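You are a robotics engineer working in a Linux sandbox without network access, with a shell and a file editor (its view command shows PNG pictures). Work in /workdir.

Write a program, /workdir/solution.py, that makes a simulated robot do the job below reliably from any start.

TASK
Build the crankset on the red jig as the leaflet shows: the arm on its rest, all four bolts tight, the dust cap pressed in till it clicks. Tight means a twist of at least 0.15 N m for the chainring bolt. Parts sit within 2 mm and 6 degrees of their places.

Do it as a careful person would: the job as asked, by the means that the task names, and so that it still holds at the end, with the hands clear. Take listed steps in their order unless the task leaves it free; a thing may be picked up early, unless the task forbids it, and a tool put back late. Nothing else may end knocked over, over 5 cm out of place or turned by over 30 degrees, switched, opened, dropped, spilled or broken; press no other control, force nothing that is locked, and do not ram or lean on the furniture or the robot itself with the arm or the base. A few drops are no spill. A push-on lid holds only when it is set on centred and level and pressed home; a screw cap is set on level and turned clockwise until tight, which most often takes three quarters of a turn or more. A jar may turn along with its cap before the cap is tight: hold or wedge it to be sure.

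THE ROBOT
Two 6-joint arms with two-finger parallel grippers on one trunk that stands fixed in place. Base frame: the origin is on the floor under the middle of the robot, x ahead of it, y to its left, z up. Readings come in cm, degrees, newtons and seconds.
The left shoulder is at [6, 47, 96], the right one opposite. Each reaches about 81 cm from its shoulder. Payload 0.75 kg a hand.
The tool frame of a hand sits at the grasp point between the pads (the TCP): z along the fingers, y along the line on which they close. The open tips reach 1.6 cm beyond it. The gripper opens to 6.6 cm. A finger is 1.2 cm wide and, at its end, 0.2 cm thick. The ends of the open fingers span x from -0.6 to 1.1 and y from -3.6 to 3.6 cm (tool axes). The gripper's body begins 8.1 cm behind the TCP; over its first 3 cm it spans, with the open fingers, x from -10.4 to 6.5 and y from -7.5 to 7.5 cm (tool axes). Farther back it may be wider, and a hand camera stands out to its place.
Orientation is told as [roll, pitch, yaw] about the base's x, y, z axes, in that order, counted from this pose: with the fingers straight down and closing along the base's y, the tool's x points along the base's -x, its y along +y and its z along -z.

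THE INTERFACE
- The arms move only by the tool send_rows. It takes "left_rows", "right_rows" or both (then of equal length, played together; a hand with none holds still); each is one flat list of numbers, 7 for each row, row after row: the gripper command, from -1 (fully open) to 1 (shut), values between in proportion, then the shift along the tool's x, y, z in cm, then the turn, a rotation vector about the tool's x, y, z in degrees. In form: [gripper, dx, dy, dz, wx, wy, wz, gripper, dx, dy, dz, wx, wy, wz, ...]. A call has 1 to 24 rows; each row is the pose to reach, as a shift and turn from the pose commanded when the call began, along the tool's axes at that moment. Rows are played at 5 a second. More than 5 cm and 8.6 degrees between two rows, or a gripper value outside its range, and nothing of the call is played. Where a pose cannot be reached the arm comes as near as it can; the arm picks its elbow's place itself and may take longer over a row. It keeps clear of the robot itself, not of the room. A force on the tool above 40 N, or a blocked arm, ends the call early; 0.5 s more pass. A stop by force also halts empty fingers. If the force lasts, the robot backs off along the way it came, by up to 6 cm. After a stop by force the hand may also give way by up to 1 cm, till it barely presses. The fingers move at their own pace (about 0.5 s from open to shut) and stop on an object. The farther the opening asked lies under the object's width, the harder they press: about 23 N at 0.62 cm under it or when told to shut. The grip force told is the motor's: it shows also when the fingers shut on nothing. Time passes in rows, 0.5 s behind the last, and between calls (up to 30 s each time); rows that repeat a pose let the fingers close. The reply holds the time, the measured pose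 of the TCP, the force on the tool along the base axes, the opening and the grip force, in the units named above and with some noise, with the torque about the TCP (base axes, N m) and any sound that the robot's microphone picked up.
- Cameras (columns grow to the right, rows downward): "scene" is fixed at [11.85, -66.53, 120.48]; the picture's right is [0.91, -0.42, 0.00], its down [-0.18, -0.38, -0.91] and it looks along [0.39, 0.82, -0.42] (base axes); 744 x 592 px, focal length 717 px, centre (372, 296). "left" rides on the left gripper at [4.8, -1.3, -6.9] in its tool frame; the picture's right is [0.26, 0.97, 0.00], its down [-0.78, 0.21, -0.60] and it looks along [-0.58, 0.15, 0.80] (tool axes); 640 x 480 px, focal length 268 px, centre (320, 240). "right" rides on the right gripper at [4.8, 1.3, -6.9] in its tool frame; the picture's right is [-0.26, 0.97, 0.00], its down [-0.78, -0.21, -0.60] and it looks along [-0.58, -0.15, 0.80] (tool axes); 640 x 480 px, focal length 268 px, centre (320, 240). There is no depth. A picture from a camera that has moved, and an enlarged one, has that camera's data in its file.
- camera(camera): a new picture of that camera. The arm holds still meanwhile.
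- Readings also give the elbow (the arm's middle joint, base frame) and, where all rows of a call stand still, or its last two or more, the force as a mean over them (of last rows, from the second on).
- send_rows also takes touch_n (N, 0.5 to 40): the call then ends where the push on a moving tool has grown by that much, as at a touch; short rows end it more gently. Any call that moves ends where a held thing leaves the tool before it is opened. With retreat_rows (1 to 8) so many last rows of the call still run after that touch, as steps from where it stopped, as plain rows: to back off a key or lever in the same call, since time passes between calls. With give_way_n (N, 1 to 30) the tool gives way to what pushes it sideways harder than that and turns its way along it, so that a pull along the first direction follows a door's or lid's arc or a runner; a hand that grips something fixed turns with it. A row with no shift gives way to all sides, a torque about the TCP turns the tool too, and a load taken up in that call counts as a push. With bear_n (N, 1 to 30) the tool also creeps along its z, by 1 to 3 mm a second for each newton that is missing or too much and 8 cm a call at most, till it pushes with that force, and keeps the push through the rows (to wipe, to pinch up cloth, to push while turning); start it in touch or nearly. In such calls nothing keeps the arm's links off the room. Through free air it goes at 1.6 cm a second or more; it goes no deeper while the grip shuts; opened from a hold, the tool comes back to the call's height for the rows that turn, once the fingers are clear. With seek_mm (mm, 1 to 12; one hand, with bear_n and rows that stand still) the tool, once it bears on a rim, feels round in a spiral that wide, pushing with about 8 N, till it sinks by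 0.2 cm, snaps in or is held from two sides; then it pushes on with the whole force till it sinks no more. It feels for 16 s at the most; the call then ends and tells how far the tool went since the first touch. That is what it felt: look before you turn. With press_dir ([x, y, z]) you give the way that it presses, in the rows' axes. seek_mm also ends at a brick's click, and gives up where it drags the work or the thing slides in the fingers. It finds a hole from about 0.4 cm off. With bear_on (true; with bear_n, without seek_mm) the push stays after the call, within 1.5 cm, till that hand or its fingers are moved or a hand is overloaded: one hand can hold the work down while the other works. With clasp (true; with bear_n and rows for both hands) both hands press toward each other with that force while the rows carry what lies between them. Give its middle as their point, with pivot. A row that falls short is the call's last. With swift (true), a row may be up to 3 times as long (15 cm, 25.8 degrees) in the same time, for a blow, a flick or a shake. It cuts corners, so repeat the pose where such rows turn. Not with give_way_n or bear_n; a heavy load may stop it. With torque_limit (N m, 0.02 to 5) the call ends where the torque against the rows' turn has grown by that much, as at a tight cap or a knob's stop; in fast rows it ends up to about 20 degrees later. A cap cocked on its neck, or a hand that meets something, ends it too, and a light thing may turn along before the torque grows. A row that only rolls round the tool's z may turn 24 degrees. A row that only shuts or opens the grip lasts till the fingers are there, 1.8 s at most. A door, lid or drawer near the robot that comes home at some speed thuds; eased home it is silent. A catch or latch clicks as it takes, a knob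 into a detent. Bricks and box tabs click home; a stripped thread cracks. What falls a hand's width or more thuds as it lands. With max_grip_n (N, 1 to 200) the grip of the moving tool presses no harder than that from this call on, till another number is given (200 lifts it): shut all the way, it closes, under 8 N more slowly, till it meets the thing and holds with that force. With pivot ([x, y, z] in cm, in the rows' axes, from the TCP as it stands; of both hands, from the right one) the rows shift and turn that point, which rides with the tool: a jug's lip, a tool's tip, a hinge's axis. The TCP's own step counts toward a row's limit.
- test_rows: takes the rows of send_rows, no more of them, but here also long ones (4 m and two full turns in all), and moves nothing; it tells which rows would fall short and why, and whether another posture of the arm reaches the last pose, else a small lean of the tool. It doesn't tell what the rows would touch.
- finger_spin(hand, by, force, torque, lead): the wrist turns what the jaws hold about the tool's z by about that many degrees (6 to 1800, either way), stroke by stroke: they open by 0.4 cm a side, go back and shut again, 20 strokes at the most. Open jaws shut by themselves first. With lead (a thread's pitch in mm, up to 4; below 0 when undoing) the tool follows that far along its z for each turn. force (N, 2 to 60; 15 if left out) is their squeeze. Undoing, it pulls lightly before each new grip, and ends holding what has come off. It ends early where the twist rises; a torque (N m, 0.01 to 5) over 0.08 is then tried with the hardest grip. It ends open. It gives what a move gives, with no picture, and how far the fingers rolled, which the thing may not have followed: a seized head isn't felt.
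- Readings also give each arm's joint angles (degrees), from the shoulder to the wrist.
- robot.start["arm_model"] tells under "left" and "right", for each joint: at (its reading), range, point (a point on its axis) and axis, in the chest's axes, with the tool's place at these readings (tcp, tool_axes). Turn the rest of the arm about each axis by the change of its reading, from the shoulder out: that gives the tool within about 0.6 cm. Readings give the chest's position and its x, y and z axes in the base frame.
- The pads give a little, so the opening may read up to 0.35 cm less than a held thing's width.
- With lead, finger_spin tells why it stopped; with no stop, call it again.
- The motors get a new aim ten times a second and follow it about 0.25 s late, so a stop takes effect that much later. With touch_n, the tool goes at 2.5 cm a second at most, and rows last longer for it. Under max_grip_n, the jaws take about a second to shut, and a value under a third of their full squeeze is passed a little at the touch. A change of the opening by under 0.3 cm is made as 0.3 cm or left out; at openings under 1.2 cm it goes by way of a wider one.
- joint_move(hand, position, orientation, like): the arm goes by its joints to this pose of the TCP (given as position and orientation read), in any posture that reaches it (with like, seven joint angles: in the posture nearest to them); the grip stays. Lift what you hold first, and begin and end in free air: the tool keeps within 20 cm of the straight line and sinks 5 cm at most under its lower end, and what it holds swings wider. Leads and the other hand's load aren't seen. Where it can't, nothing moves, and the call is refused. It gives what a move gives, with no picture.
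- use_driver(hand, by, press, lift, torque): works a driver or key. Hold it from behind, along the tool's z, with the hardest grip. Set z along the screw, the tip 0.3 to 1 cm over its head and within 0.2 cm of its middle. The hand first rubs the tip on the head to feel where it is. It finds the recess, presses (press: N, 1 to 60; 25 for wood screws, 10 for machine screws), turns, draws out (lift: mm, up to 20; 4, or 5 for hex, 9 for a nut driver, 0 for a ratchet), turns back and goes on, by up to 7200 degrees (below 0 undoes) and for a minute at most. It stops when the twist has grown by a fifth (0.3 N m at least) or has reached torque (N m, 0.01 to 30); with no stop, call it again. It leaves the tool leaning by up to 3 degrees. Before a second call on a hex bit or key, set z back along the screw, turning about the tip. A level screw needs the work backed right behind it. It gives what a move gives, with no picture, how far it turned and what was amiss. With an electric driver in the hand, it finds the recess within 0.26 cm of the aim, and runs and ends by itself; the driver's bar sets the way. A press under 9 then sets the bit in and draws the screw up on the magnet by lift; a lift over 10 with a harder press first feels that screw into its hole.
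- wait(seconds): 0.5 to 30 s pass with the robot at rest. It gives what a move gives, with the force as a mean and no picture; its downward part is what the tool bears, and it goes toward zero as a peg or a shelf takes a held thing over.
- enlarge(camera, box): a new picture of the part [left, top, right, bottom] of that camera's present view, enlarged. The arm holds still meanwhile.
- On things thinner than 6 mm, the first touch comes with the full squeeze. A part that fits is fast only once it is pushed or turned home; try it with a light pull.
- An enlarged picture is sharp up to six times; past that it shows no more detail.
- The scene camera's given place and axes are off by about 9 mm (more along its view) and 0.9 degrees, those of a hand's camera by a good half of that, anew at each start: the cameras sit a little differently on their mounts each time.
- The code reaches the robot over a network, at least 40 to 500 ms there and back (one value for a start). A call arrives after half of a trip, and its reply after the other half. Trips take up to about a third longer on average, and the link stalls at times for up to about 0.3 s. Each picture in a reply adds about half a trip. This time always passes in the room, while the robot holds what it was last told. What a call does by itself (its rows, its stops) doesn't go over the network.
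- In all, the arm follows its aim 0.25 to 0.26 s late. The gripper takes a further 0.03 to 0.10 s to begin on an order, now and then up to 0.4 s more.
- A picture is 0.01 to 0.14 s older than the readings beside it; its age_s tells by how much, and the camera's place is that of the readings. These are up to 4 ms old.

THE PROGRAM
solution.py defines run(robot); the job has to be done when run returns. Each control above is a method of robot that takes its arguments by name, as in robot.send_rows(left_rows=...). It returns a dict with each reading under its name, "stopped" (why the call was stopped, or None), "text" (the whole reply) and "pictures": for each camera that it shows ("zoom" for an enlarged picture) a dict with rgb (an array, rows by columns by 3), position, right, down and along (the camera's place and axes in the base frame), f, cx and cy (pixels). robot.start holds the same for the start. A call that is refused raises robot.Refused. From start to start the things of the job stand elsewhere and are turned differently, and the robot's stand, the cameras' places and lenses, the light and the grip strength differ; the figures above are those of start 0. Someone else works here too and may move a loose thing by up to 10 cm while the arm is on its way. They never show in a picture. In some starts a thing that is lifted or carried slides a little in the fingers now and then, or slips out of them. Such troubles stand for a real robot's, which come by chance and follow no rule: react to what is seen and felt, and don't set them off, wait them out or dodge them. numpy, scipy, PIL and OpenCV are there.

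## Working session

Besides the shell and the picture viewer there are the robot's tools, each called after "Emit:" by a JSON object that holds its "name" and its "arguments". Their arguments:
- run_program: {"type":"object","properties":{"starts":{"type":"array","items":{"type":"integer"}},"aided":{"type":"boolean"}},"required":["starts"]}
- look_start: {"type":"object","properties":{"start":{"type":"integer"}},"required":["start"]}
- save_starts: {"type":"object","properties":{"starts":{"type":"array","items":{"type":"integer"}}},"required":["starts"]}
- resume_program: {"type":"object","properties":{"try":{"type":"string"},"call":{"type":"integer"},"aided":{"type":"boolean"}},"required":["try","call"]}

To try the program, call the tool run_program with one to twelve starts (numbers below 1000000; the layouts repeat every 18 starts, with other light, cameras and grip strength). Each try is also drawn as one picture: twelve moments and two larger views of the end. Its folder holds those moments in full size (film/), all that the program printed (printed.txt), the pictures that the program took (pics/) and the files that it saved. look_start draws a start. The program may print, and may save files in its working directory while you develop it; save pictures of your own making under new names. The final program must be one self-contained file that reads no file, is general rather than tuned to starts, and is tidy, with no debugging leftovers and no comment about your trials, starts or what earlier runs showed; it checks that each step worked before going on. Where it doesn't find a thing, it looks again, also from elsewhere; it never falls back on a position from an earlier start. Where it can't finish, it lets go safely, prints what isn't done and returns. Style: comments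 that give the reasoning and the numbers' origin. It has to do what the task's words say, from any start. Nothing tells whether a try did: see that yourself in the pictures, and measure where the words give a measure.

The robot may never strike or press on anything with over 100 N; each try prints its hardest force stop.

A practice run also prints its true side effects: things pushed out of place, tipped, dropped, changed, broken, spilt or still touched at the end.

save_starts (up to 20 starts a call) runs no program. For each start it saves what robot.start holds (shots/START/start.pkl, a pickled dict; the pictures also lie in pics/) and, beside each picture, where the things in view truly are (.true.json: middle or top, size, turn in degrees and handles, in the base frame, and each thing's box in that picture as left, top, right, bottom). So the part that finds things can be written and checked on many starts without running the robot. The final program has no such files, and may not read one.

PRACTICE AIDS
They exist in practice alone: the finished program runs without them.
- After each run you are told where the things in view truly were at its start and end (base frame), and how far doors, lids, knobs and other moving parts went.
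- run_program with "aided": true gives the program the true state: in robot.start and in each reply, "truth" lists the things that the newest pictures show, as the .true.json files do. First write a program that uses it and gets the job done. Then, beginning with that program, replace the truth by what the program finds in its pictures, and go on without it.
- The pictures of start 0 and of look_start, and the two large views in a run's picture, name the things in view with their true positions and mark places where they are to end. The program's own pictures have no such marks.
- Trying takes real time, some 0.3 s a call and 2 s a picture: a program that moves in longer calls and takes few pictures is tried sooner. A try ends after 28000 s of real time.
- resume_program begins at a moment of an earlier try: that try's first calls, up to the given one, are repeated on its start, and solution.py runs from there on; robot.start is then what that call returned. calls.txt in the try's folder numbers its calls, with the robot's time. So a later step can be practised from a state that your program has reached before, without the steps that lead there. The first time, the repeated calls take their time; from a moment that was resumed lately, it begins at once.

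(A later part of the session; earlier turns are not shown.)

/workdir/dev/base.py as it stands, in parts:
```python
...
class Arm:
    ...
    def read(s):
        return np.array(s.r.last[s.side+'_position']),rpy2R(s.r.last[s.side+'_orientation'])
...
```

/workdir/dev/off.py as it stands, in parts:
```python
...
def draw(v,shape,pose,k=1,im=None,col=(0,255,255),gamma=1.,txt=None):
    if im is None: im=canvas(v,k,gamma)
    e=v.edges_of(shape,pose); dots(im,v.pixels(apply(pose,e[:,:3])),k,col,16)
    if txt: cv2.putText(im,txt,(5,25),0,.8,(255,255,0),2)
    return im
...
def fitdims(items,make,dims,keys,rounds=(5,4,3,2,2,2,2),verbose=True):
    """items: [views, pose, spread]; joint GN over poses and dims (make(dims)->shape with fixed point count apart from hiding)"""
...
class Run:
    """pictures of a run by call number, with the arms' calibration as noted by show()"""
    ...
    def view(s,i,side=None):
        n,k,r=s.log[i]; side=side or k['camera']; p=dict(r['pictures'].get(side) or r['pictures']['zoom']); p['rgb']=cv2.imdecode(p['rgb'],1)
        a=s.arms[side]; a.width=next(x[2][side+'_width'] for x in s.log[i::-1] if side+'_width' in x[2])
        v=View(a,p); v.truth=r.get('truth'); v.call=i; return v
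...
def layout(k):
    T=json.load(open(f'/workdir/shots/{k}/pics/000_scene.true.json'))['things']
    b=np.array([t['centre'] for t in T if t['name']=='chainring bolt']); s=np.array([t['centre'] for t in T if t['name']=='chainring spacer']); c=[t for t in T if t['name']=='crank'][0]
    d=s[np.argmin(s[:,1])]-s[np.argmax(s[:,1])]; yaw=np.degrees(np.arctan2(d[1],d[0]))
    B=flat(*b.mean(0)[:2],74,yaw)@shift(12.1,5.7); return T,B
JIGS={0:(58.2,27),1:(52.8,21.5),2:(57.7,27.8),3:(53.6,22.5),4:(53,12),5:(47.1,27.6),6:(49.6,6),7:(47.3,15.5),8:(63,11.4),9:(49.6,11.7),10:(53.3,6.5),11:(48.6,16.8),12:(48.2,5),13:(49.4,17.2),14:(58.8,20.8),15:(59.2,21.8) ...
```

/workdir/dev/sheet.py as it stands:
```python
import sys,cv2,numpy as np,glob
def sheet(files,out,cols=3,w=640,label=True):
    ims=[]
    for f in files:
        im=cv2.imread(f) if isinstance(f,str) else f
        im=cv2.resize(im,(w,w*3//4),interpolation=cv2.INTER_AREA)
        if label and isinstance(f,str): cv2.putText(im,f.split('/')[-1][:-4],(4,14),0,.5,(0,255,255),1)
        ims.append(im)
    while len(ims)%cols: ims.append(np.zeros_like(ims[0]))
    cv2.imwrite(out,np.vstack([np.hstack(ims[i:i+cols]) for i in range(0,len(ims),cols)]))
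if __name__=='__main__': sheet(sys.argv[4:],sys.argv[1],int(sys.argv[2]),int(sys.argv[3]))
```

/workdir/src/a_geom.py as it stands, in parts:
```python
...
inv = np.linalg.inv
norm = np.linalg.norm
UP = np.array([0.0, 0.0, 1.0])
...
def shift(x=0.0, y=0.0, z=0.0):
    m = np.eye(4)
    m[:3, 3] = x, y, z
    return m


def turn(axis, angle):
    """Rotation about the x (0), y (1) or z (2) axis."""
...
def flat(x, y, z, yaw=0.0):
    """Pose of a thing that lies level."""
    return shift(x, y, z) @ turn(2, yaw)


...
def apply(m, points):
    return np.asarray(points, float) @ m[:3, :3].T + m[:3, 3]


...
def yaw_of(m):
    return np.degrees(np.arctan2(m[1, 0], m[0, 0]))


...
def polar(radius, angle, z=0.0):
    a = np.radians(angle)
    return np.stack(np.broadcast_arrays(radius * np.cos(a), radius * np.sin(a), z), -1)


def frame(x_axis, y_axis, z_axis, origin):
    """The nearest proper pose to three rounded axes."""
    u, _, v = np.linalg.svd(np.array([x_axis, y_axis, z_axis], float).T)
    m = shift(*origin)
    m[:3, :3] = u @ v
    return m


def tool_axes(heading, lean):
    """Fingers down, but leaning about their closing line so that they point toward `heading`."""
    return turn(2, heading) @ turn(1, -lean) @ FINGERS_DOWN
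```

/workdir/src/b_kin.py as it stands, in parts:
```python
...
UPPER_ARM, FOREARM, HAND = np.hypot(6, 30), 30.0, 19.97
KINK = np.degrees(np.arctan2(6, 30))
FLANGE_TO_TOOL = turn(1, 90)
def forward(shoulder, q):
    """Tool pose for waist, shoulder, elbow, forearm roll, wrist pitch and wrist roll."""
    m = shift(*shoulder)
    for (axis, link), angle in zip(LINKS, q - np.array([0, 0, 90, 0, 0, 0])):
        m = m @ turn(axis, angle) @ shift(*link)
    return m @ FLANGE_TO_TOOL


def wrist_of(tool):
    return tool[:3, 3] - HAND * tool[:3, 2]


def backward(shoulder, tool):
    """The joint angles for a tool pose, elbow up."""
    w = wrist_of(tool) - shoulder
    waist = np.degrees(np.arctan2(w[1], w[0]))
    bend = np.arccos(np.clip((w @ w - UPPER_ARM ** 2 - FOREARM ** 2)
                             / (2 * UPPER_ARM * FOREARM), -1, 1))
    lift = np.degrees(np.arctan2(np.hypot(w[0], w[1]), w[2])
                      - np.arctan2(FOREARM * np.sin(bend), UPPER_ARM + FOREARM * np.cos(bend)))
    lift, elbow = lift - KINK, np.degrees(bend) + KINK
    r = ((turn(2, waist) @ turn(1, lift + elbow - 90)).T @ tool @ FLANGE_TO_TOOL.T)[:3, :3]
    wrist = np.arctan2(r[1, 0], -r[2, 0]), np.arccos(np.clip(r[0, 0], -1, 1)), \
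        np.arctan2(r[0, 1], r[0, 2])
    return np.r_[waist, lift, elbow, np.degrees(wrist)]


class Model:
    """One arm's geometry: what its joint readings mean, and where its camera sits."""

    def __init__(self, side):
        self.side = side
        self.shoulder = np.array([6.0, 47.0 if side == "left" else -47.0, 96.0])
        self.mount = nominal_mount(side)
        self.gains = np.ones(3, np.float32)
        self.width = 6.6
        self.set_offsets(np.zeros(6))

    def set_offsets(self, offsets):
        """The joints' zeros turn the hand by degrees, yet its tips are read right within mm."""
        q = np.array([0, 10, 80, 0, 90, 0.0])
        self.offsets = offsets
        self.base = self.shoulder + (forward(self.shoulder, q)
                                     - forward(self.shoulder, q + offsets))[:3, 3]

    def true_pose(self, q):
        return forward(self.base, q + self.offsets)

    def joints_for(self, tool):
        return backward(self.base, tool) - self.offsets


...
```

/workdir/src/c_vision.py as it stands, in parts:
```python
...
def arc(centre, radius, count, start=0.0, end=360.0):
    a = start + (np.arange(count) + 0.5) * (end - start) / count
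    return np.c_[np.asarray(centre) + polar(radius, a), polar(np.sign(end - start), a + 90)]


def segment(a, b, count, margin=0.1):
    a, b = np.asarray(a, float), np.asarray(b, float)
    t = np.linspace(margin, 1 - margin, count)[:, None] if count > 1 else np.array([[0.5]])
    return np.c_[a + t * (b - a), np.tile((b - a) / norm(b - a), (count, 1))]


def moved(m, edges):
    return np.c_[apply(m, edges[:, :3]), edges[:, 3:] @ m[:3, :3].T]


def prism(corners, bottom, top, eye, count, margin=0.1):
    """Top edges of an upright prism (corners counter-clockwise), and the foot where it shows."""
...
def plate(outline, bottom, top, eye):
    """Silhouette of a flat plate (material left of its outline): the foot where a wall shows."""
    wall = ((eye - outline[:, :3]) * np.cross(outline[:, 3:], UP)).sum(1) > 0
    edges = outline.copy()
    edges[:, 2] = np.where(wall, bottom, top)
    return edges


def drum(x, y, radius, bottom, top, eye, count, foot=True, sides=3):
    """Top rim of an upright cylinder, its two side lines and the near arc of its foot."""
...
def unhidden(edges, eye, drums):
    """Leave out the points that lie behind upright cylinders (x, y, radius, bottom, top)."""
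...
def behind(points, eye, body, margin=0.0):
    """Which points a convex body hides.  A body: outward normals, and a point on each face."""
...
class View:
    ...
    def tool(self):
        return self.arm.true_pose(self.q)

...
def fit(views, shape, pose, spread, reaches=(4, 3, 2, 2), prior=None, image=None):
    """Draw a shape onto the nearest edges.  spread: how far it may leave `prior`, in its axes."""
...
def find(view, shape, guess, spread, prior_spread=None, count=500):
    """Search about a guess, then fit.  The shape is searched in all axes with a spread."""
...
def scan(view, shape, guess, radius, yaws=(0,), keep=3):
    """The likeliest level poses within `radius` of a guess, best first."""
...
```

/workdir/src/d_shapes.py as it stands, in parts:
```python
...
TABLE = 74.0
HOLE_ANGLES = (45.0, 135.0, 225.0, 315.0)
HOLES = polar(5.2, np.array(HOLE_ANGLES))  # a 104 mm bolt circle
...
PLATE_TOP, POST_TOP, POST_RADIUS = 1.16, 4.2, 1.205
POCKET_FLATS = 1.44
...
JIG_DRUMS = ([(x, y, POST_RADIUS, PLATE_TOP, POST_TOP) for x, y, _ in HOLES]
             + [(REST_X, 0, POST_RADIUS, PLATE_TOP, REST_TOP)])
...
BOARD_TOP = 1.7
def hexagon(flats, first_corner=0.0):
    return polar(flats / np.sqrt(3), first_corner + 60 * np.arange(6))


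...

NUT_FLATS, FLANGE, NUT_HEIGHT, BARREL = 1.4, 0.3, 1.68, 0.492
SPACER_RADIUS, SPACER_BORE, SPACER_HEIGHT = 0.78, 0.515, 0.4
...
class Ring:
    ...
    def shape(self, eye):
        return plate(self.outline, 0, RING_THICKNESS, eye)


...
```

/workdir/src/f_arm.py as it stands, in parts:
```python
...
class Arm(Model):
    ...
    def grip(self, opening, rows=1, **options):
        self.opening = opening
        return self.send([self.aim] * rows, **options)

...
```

View /tmp/a.png

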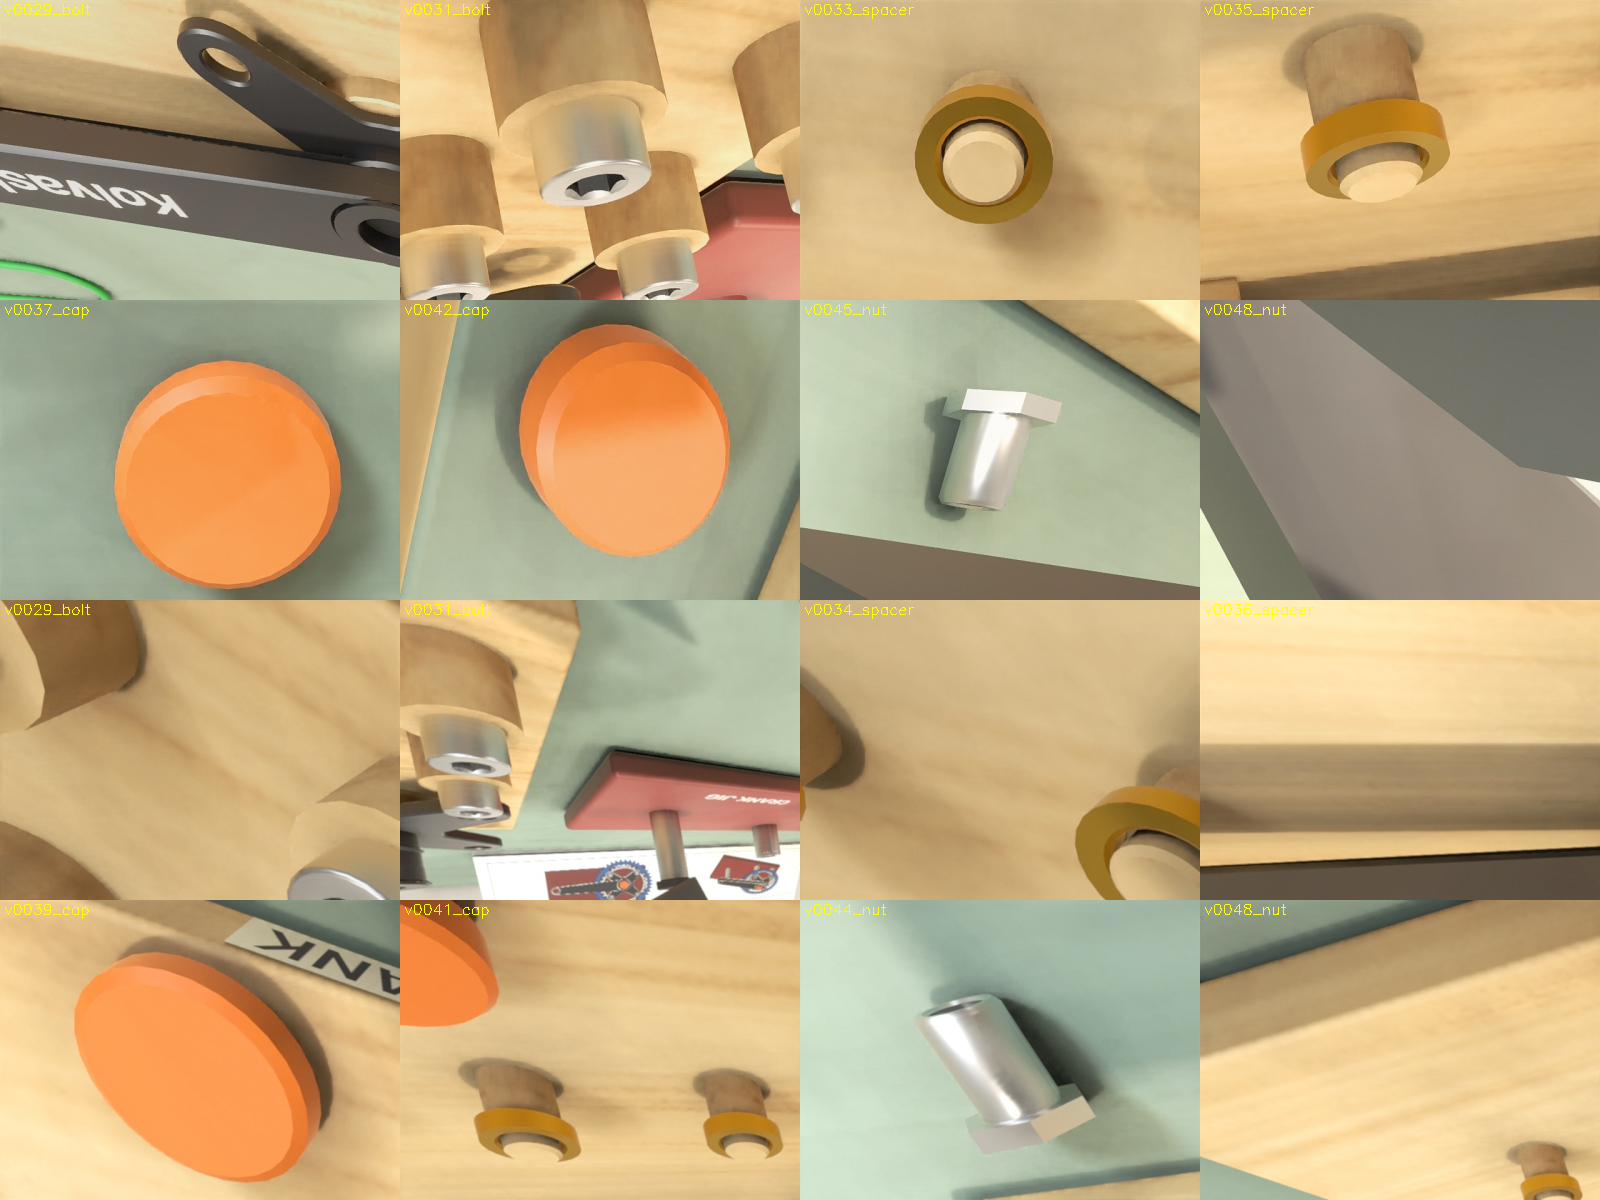

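```bash
cd /workdir; cat > /tmp/t2.py <<'E'
exec(open('dev/off.py').read())
import json
for k in range(18):
    T,B=layout(k); J=flat(*JIGS[k],74,yaw_of(B))
    s=''
    for t in T:
        if t['name'] in('sleeve nut','dust cap'):
            p=apply(inv(B),t['centre']); s+=' %s(%.0f,%.0f%s%s)'%('n' if t['name'][0]=='s' else 'CAP',p[0],p[1],'b' if p[2]>2 else '',' L%.0f'%t['tilt'] if t.get('tilt',0)>20 else '')
    print(k,'B(%.0f,%.0f,%.0f)'%(*B[:2,3],yaw_of(B)),'J',apply(inv(B),J[:3,3])[:2].round(),s)
T,B=layout(6); print([t for t in T if t['name'] in('sleeve nut','dust cap','crank') ][:7])
print(set(t['name'] for t in T))
E
python3 /tmp/t2.py
```

```text
0 B(52,-14,-88) J [-40.   8.]  n(5,-8b) n(2,-14) n(-7,-13) n(15,-8b) CAP(-32,-4)
1 B(48,-20,-91) J [-42.   4.]  n(-23,-16) n(-32,-15) n(-5,-13) n(15,-6b) CAP(17,-12)
2 B(53,-11,-91) J [-39.   4.]  n(19,3 L99) n(19,-10) n(-22,-14) n(-1,-14) CAP(-22,-9)
3 B(48,-17,-90) J [-39.   6.]  n(-5,13) n(-17,-13) n(17,2) n(-7,-4b) CAP(13,-13)
4 B(46,-26,-89) J [-38.   8.]  n(19,-1) n(14,-5b) n(12,-10b) n(20,-9) CAP(-18,-11)
5 B(44,-15,-90) J [-43.   3.]  n(4,-15) n(11,-7b) n(-28,-10) n(15,-8b) CAP(-35,-10)
6 B(43,-32,-90) J [-38.   7.]  n(-2,-12) n(-20,-13) n(14,-12 L99) n(19,-7) CAP(2,-9b)
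7 B(43,-22,-90) J [-37.   5.]  n(-21,-6) n(10,5b) n(18,-12) n(-19,-10) CAP(-9,-13)
8 B(58,-27,-90) J [-38.   5.]  n(-1,-13) n(17,2) n(-3,12) CAP(-27,-9)
9 B(43,-27,-90) J [-38.   7.]  n(-10,-12) n(-18,14) n(2,-8b) n(15,-13) CAP(-19,-6)
10 B(45,-34,-89) J [-40.   9.]  n(-21,-7) n(-12,-11) n(4,-10b) n(-24,-11) CAP(-27,-7)
11 B(43,-22,-90) J [-38.   6.]  n(10,-14) n(1,-13) n(-4,13) n(17,0) CAP(-21,-12)
12 B(43,-32,-90) J [-37.   6.]  n(2,-12) n(-3,-14) n(19,2 L99) n(17,-13) CAP(9,-13)
13 B(43,-21,-88) J [-38.   8.]  n(-14,-14) n(-8,-13) n(18,0) n(13,-8b) CAP(-21,-11)
14 B(53,-17,-91) J [-38.   6.]  n(-7,-13) n(-30,-13) n(-26,-10) n(16,-14) CAP(-15,-12)
15 B(53,-17,-90) J [-38.   7.]  n(-31,-7) n(18,-0) n(19,-10) n(-0,-8b) CAP(-1,-13)
16 B(42,-26,-90) J [-39.   7.]  n(-22,-5) n(5,-14) n(-9,-14) n(19,-11) CAP(20,-2)
17 B(55,-20,-90) J [-41.   2.]  n(-9,-15) n(-4,-15) n(9,-9b) n(14,-2b) CAP(-27,-10)
[{'name': 'crank', 'centre': [47.1, -27.8, 77.8], 'size': [23.0, 9.4, 2.7], 'yaw': -90.0, 'tilt': 0, 'foot_top_z': [76.5, 79.2], 'box': [344, 148, 429, 244]}, {'name': 'sleeve nut', 'centre': [30.3, -29.5, 74.8], 'size': [1.4, 1.6, 1.7], 'yaw': -56.0, 'tilt': 0, 'foot_top_z': [74.0, 75.7], 'box': [458, 231, 466, 239]}, {'name': 'sleeve nut', 'centre': [29.1, -12.0, 74.8], 'size': [1.4, 1.6, 1.7], 'yaw': 3.0, 'tilt': 0, 'foot_top_z': [74.0, 75.7], 'box': [414, 298, 422, 306]}, {'name': 'sleeve nut', 'centre': [30.4, -45.4, 74.6], 'size': [1.4, 1.6, 1.7], 'yaw': 4.0, 'tilt': 99, 'foot_top_z': [73.8, 75.4], 'box': [499, 176, 508, 184]}, {'name': 'sleeve nut', 'centre': [35.2, -50.5, 74.8], 'size': [1.4, 1.6, 1.7], 'yaw': -139.0, 'tilt': 0, 'foot_top_z': [74.0, 75.7], 'box': [494, 148, 501, 156]}, {'name': 'dust cap', 'centre': [33.9, -33.6, 76.3], 'size': [2.8, 2.8, 1.3], 'yaw': -98.0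, 'tilt': 0, 'foot_top_z': [75.7, 77.0], 'box': [454, 201, 467, 214]}]
{'dust cap', 'chainring bolt', 'crank', 'small chainring', 'sleeve nut', 'large chainring', 'chainring spacer'}
```

```bash
cd /workdir; git init -q 2>/dev/null; printf 'runs\nshots\npics\nstart0\n__pycache__\n' > .gitignore; git add -A >/dev/null; git -c user.name=a -c user.email=a@b commit -qm "state before arm rewrite"; 
python3 - <<'E'
import re
p='/workdir/src/b_kin.py'; s=open(p).read()
a=s.index('def wrist_of'); b=s.index('class Model')
s=s[:a]+'''def wrist_of(tool):
    return tool[..., :3, 3] - HAND * tool[..., :3, 2]


def backward(shoulder, tool):
    """The joint angles for a tool pose (or for each of many), elbow up."""
    x, y, z = np.moveaxis(wrist_of(tool) - shoulder, -1, 0)
    waist = np.arctan2(y, x)
    bend = np.arccos(np.clip((x * x + y * y + z * z - UPPER_ARM ** 2 - FOREARM ** 2)
                             / (2 * UPPER_ARM * FOREARM), -1, 1))
    lift = (np.arctan2(np.hypot(x, y), z)
            - np.arctan2(FOREARM * np.sin(bend), UPPER_ARM + FOREARM * np.cos(bend)))
    forearm = Rotation.from_euler("ZY", np.stack([waist, lift + bend - np.pi / 2], -1))
    r = forearm.inv().as_matrix() @ (tool @ FLANGE_TO_TOOL.T)[..., :3, :3]
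    return np.degrees(np.stack([waist, lift - KINK, bend + KINK,
                                np.arctan2(r[..., 1, 0], -r[..., 2, 0]),
                                np.arccos(np.clip(r[..., 0, 0], -1, 1)),
                                np.arctan2(r[..., 0, 1], r[..., 0, 2])], -1))


'''+s[b:]
s=s.replace("KINK = np.degrees(np.arctan2(6, 30))","KINK = np.arctan2(6, 30)")
open(p,'w').write(s)
E
cat > /tmp/t2.py <<'E'
exec(open('dev/off.py').read())
sh=np.array([6,47,96.]); Q=np.array([[10,20,60,30,50,-40],[-40,0,100,-50,80,100.]])
T=np.array([forward(sh,q) for q in Q]); print(backward(sh,T),backward(sh,T[0]))
t=time.time()
for i in range(1000): backward(sh,T[0])
print(time.time()-t)
# cap, spacer, bolt dims
R=Run('011_start12'); R6=Run('011_start6'); B=[n for n in R.notes if n[0]=='B'][0][1]
def mk_cap(d,eye,hide): return np.vstack([arc((0,0,1.3),d['rt'],40),plate(arc((0,0,0),d['r'],48),d['z0'],1.3-d['c'],eye), arc((0,0,1.3-d['c']),d['r'],48)])
def mk_sp(d,eye,hide): return np.vstack([drum(0,0,d['r'],0,d['h'],eye,42,sides=0),arc((0,0,d['h']),d['ri'],24)])
def mk_bolt(d,eye,hide): return np.vstack([drum(0,0,d['r'],d['z0'],1.9-d['c'],eye,36,sides=5),arc((0,0,1.9),d['rt'],30)])
ims=[]
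def go(mk,dims,keys,specs):
    items=[]
    for run,call,P in specs:
        v=run.view(call); sh=lambda e:mk(dims,e,True)
        f=max((find(v,sh,p,[.08,.08,.1,.3,.3,.01]) for p in scan(v,sh,P,1.0)),key=lambda f:f.share); items.append([[v],f.pose,[.3,.3,.15,.5,.5,.01]]); print(call,round(f.share,2),f.pose[:3,3]-P[:3,3])
    fitdims(items,mk,dims,keys)
    for it in items:
        f=fit(it[0],sh,it[1],[.1,.1,.1,1,1,.01]); ims.append(draw(it[0][0],sh,f.pose,txt='%.2f'%f.share))
c=[t for t in R.log[0][2]['truth'] if t['name']=='dust cap'][0]; P=flat(*c['centre'][:2],74)
go(mk_cap,dict(rt=1.25,r=1.4,z0=.8,c=.1),['rt','z0','c'],[(R,37,P),(R,42,P)])
P=B@shift(1.9,-3.6,2.7)
go(mk_sp,dict(r=.78,h=.4,ri=.515),['h','ri'],[(R,33,P),(R,35,P)])
go(mk_bolt,dict(r=.622,z0=1.1,c=.06,rt=.56),['z0','c','rt'],[(R,31,B@shift(-10.1,-7.8,2.0))])
ims.append(ims[0]*0)
cv2.imwrite('/tmp/a.png',np.vstack([np.hstack(ims[:3]),np.hstack(ims[3:6])])[::,::])
E
rm -f /tmp/a.png; python3 /tmp/t2.py
```

```text
[[ 10.  20.  60.  30.  50. -40.]
 [-40.  -0. 100. -50.  80. 100.]] [ 10.  20.  60.  30.  50. -40.]
0.04294323921203613
37 0.65 [0.06 0.34 0.04]
42 0.62 [-0.07  0.33  0.03]
{'rt': '1.248(0.001)', 'z0': '0.587(0.005)', 'c': '0.153(0.003)'}
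33 0.85 [-0.09 -0.21  0.23]
35 0.56 [-0.15 -0.35  0.08]
{'h': '0.354(0.002)', 'ri': '0.517(0.001)'}
31 0.41 [ 0.2  -0.1   0.08]
{'z0': '1.100(0.300)', 'c': '0.056(0.002)', 'rt': '0.494(0.004)'}bash: git: command not found
bash: git: command not found
```

View /tmp/a.png

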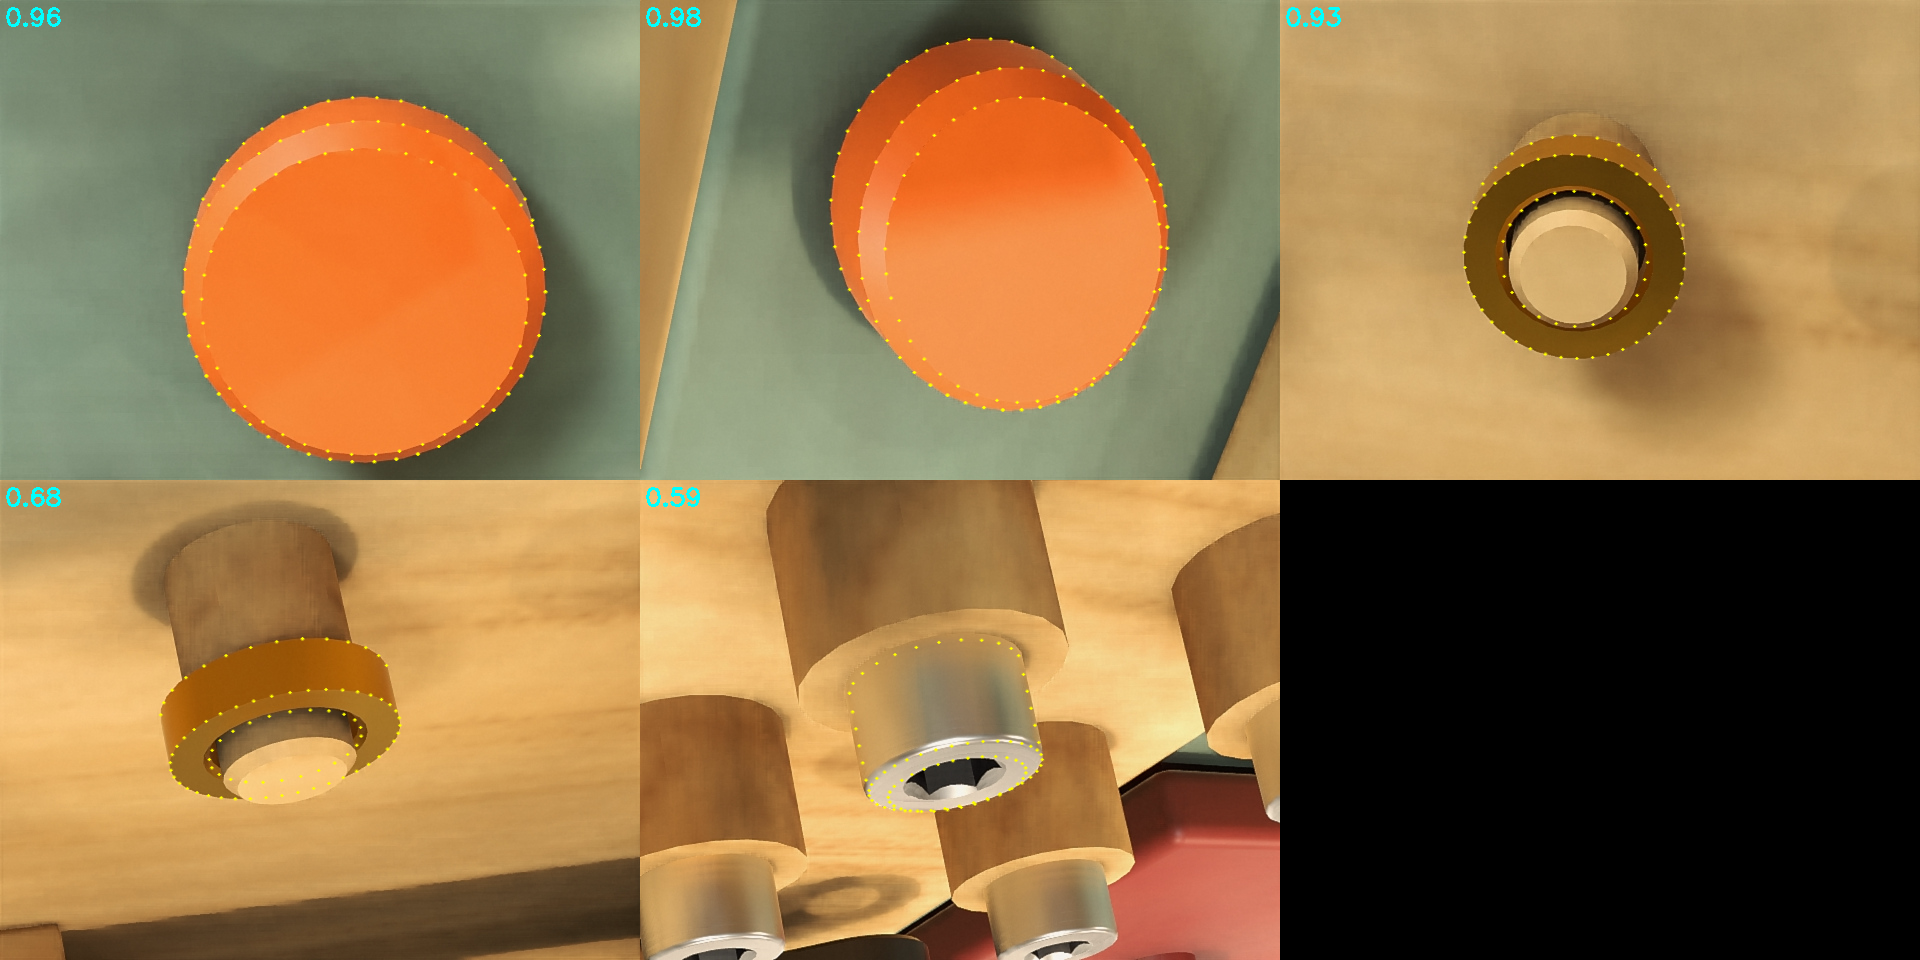

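```bash
cd /workdir; rm -f .gitignore; mkdir -p bak; cp -r src bak/src_0730
python3 - <<'E'
p='/workdir/src/d_shapes.py'; s=open(p).read()
a=s.index('NUT_FLATS, FLANGE')
s=s[:a]+'''def about(shape, m):
    """The same shape, told in a frame that lies at m in its own."""
    return lambda eye: moved(inv(m), shape(apply(m, eye)))


NUT_FLATS, FLANGE, NUT_HEIGHT, BARREL = 1.4, 0.3, 1.68, 0.492
SPACER_RADIUS, SPACER_HEIGHT = 0.79, 0.38
BOLT_LENGTH, SHANK_LENGTH, HEAD_RADIUS, SHANK_RADIUS = 1.9, 1.1, 0.65, 0.38
CAP_RADIUS, CAP_HEIGHT, PLUG_LENGTH = 1.4, 1.3, 0.6
RING_THICKNESS, SPIDER_THICKNESS, HUB_TOP = 0.3, 0.5, 2.7


def post_shape(eye):
    return np.vstack([arc((0, 0, 0), POST_RADIUS, 48),
                      prism(hexagon(POCKET_FLATS, 30), 0, 0, np.zeros(3), 6, 0.15)])


def nut_shape(eye):
    edges = [prism(hexagon(NUT_FLATS), 0, FLANGE, eye, 6, 0.15),
             drum(0, 0, BARREL, FLANGE, NUT_HEIGHT - 0.15, eye, 30, sides=7)[30:],
             arc((0, 0, NUT_HEIGHT), 0.437, 28), arc((0, 0, NUT_HEIGHT), 0.372, 24)]
    return unhidden(np.vstack(edges), eye, [(0, 0, BARREL - 0.01, FLANGE, NUT_HEIGHT - 0.12)])


def spacer_shape(eye):
    return np.vstack([drum(0, 0, SPACER_RADIUS, 0, SPACER_HEIGHT, eye, 48, sides=0),
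                      arc((0, 0, SPACER_HEIGHT), 0.575, 30)])


def head_shape(eye):
    return np.vstack([drum(0, 0, HEAD_RADIUS, SHANK_LENGTH, BOLT_LENGTH - 0.08, eye, 36, sides=6),
                      arc((0, 0, BOLT_LENGTH), 0.36, 20)])


def cap_shape(eye):
    return np.vstack([drum(0, 0, CAP_RADIUS, PLUG_LENGTH, CAP_HEIGHT - 0.15, eye, 48, sides=0),
                      arc((0, 0, CAP_HEIGHT), CAP_RADIUS - 0.15, 40)])


def ring_shape(teeth, inner, pitch, tip):
    """A chainring: origin in the middle of its underside, holes at 45 degrees to the axes."""
    outline = []
    for hole, a in zip(HOLES, HOLE_ANGLES):
        outline += [arc(hole, 0.545, 14, 360, 0), arc(hole, 0.93, 10, a + 105, a + 255),
                    arc((0, 0, 0), inner, 14, a + 76, a + 14)]
    for a in np.arange(teeth) * 360 / teeth:
        outline += [arc(polar(pitch, a), 0.408, 3, a + 255, a + 105),
                    arc((0, 0, 0), tip, 1, a, a + 360 / teeth)]
    outline = np.vstack(outline)
    return lambda eye: plate(outline, 0, RING_THICKNESS, eye)


LOBE_OUTLINE = np.vstack([segment((2.75, -1.34, 0), (5.33, -1.01, 0), 8),
                          arc((5.2, 0, 0), 1.016, 12, -80, 80),
                          segment((5.33, 1.01, 0), (2.75, 1.34, 0), 8)])
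SPIDER_OUTLINE = np.vstack([moved(turn(2, a), LOBE_OUTLINE) for a in HOLE_ANGLES])
SPIDER_HOLES = np.vstack([arc(hole + SPIDER_THICKNESS * UP, 0.53, 16) for hole in HOLES])
ARM_OUTLINE = np.vstack([segment((2, -1.79, 0), (17, -1.14, 0), 26, 0.02),
                         arc((17, 0, 0), 1.14, 10, -85, 85),
                         segment((17, 1.14, 0), (2, 1.79, 0), 26, 0.02)])
ARM_BODY = ([(0, 0, 1), (0, 0, -1), (-1, 0, 0), (1, 0, 0), (0.04, 1, 0), (0.04, -1, 0)],
            [(0, 0, 2.6), (0, 0, 1.1), (0, 0, 0), (18, 0, 0), (0, 1.9, 0), (0, -1.9, 0)])


def crank_shape(eye):
    """The crank: origin amid the spider's underside, x along the arm."""
    spider = np.vstack([plate(SPIDER_OUTLINE, 0.02, SPIDER_THICKNESS, eye), SPIDER_HOLES])
    spider = unhidden(spider[~behind(spider[:, :3], eye, ARM_BODY, 0.1)], eye,
                      [(0, 0, 2.0, 0.6, HUB_TOP)])
    return np.vstack([spider, plate(ARM_OUTLINE, 1.23, 2.57, eye), arc((17, 0, 2.57), 0.77, 12),
                      arc((0, 0, HUB_TOP), 1.87, 24), arc((0, 0, HUB_TOP), 1.145, 24)])


# ---------------------------------------------------------------------------------------------
# How each kind of part is taken.  Grasps are tabled by heading (in the part's frame) and lean.
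# ---------------------------------------------------------------------------------------------

HEADING_STEP = 10
HEADINGS = np.arange(0, 360, HEADING_STEP)
LEANS = np.arange(0, 56, 5)


def grasp_at(point, heading, lean):
    """The fingers astride `point`, their lowest corners level with it.

    A finger's end runs from x = -0.15 to 0.8.  Leaning, the part goes toward the lower corner.
    """
    sine = np.sin(np.radians(lean))
    drop = (0.475 - 0.4 * abs(sine)) * abs(sine)
    return shift(*(point + drop * UP)) @ tool_axes(heading, lean) @ shift(-0.32 - 0.4 * sine, 0, -1.6)


class Kind:
    """width: between the pads.  period: the turn that leaves it the same.  blocks: its bulk.
    grip(heading): where the fingers' ends go and what that grasp costs, or None."""

    def __init__(self, name, shape, width, period, blocks, grip):
        self.name, self.shape, self.width, self.period = name, shape, width, period
        self.blocks = np.array(blocks, float)
        self.round = period == HEADING_STEP
        self.grasps = np.tile(np.eye(4), (len(HEADINGS), len(LEANS), 1, 1))
        self.costs = np.full((len(HEADINGS), 1), np.inf)
        for i, heading in enumerate(HEADINGS):
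            if grip(heading):
                point, self.costs[i] = grip(heading)
                self.grasps[i] = [grasp_at(np.array(point), heading, lean) for lean in LEANS]


def pillar(x, y, radius, bottom, top):
    """A block is (x, y, yaw, half length, half width, corner radius, bottom, top)."""
    return x, y, 0, 0, 0, radius, bottom, top


def rim_grip(radius):
    """A ring is pinched across its rim, midway between two lobes."""
    return lambda h: (polar(radius, h + 90, -0.15), 0) if h % 90 == 0 else None


def either_rim(heading):
    return None


NUT = Kind("sleeve nut", nut_shape, 2 * BARREL, 60, [pillar(0, 0, 0.8, 0, NUT_HEIGHT)],
           lambda h: ((0, 0, 0.5), 0))
SPACER = Kind("spacer", spacer_shape, 2 * SPACER_RADIUS, HEADING_STEP,
              [pillar(0, 0, SPACER_RADIUS, 0, SPACER_HEIGHT + 0.2)], lambda h: ((0, 0, 0.02), 0))
BOLT = Kind("bolt", head_shape, 2 * HEAD_RADIUS, HEADING_STEP,
            [pillar(0, 0, HEAD_RADIUS, 0, BOLT_LENGTH)], lambda h: ((0, 0, 1.3), 0))
CAP = Kind("dust cap", cap_shape, 2 * CAP_RADIUS, HEADING_STEP,
           [pillar(0, 0, CAP_RADIUS, 0, CAP_HEIGHT)], lambda h: ((0, 0, 0.68), 0))
SMALL_RING = Kind("small chainring", ring_shape(32, 5.5, 6.45, 6.74), 1.24, 90,
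                  [pillar(0, 0, 6.74, 0, RING_THICKNESS)], rim_grip(6.12))
LARGE_RING = Kind("large chainring", ring_shape(40, 6.8, 8.06, 8.35), 1.55, 90,
                  [pillar(0, 0, 8.35, 0, RING_THICKNESS)], rim_grip(7.57))
CRANK = Kind("crank", crank_shape, 3.4, 360,
             [(8.5, 0, 0, 8.5, 0, 1.7, 0, HUB_TOP), (0, 0, 45, 5.2, 0, 1.1, 0, SPIDER_THICKNESS),
              (0, 0, 135, 5.2, 0, 1.1, 0, SPIDER_THICKNESS)],
             lambda h: ((4.5, 0, 1.15), 0) if h % 180 == 0 else None)
'''
s=s.replace('''def either_rim(heading):
    return None


''','')
open(p,'w').write(s)
E
cat > src/f_room.py <<'E'
# ---------------------------------------------------------------------------------------------
# Keeping clear.  The room is a list of upright blocks, the hand a list of balls.
# ---------------------------------------------------------------------------------------------

TABLE_BLOCK = np.array([(50, 0, 0, 80, 120, 0, 0, TABLE)], float)
JIG_BLOCKS = np.array([(6.4, 0, 0, 12.6, 6.2, 0, 0, PLATE_TOP)] + [pillar(*d) for d in JIG_DRUMS])

# The places on the crank board.  The hex key stands in a holder, its handle across the board.
CRANK_STAND = shift(-10.45, 4.6, 2.5)
SPACER_PEGS = [shift(x, -3.6, 2.7) for x in (-2.1, 1.9, 5.9, 9.9)]
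BOLT_CUPS = [shift(x, y, 2.0) for x in (-14.1, -10.1) for y in (-7.8, -3.6)]
BOARD_BLOCKS = np.array([(0, 0, 0, 16, 10, 0, 0, BOARD_TOP), pillar(13, 5.5, 1.4, 0, 6.0),
                         pillar(13, 5.5, 0.6, 6.0, 11.5), (13, 5.5, 90, 3.7, 0, 1.1, 11.4, 13.7),
                         pillar(-10.45, 4.6, 1.6, 0, 2.5), pillar(4.0, 4.6, 1.2, 0, 3.7)]
                        + [pillar(*p[:2, 3], 0.65, 0, 2.65) for p in SPACER_PEGS]
                        + [pillar(*p[:2, 3], 1.0, 0, 3.1) for p in BOLT_CUPS])

# Balls (x, y, z, radius) in the tool frame, with some margin except at the fingers' ends.
# A finger's y counts from its inner face.
FINGER_BALLS = np.array([(0.1, 0.15, 1.25, 0.3), (0.55, 0.15, 1.25, 0.3), (0.0, 0.4, 0.5, 0.5),
                         (0.65, 0.4, 0.5, 0.5), (0.2, 0.7, -0.6, 1.0), (0.0, 1.3, -2.3, 1.7),
                         (-0.3, 1.8, -4.5, 2.4)])
BODY_BALLS = np.array([(-0.8, y, -7.9, 2.9) for y in (-6.5, -3.3, 0, 3.3, 6.5)]
                      + [(5.3, y, -7.7, 2.0) for y in (-1.4, 1.4)]
                      + [(-8.3, 0, -10.3, 3.6), (-1, 0, -12, 3.8), (0, 0, -16, 3.8), (0, 0, -20, 4)])


def hand_balls(opening):
    finger = FINGER_BALLS + (0, opening / 2, 0, 0)
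    return np.vstack([finger, finger * (1, -1, 1, 1), BODY_BALLS])


def placed(pose, blocks):
    """The blocks of a thing that stands at this pose."""
    middles = apply(pose, np.c_[blocks[:, :2], np.zeros(len(blocks))])
    return np.c_[middles[:, :2], blocks[:, 2] + yaw_of(pose), blocks[:, 3:6],
                 blocks[:, 6:] + middles[:, 2:]]


def underside(blocks):
    """Points (as balls) on the lower rims of a thing's blocks."""
    points = [apply(flat(x, y, bottom, yaw), polar(radius, np.arange(0, 360, 45)) + (along, 0, 0))
              for x, y, yaw, half, _, radius, bottom, _ in blocks
              for along in np.linspace(-half, half, int(half) + 1)]
    return np.pad(np.vstack(points), ((0, 0), (0, 1)))


def clearance(blocks, balls, poses):
    """The least gap between the blocks and the balls, for each pose of the balls' frame."""
    poses = np.asarray(poses, np.float32)
    p = balls[:, :3].astype(np.float32) @ np.swapaxes(poses[..., :3, :3], -1, -2)
    p += poses[..., None, :3, 3]
    least = np.full(p.shape[:-1], np.inf, np.float32)
    for x, y, yaw, half_x, half_y, radius, bottom, top in blocks:
        local = np.abs((p[..., :2] - (x, y)) @ turn(2, yaw)[:2, :2]) - (half_x, half_y)
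        side = norm(local.clip(0), axis=-1) + local.max(-1).clip(None, 0) - radius
        height = np.maximum(p[..., 2] - top, bottom - p[..., 2])
        gap = np.hypot(side.clip(0), height.clip(0)) + np.maximum(side, height).clip(None, 0)
        least = np.minimum(least, gap)
    return (least - balls[:, 3]).min(-1)


E
git mv 2>/dev/null; mv src/f_arm.py src/g_arm.py; mv src/g_survey.py src/h_survey.py; ls src
```

```text
a_geom.py
b_kin.py
c_vision.py
d_shapes.py
e_calib.py
f_room.py
g_arm.py
h_survey.py
```

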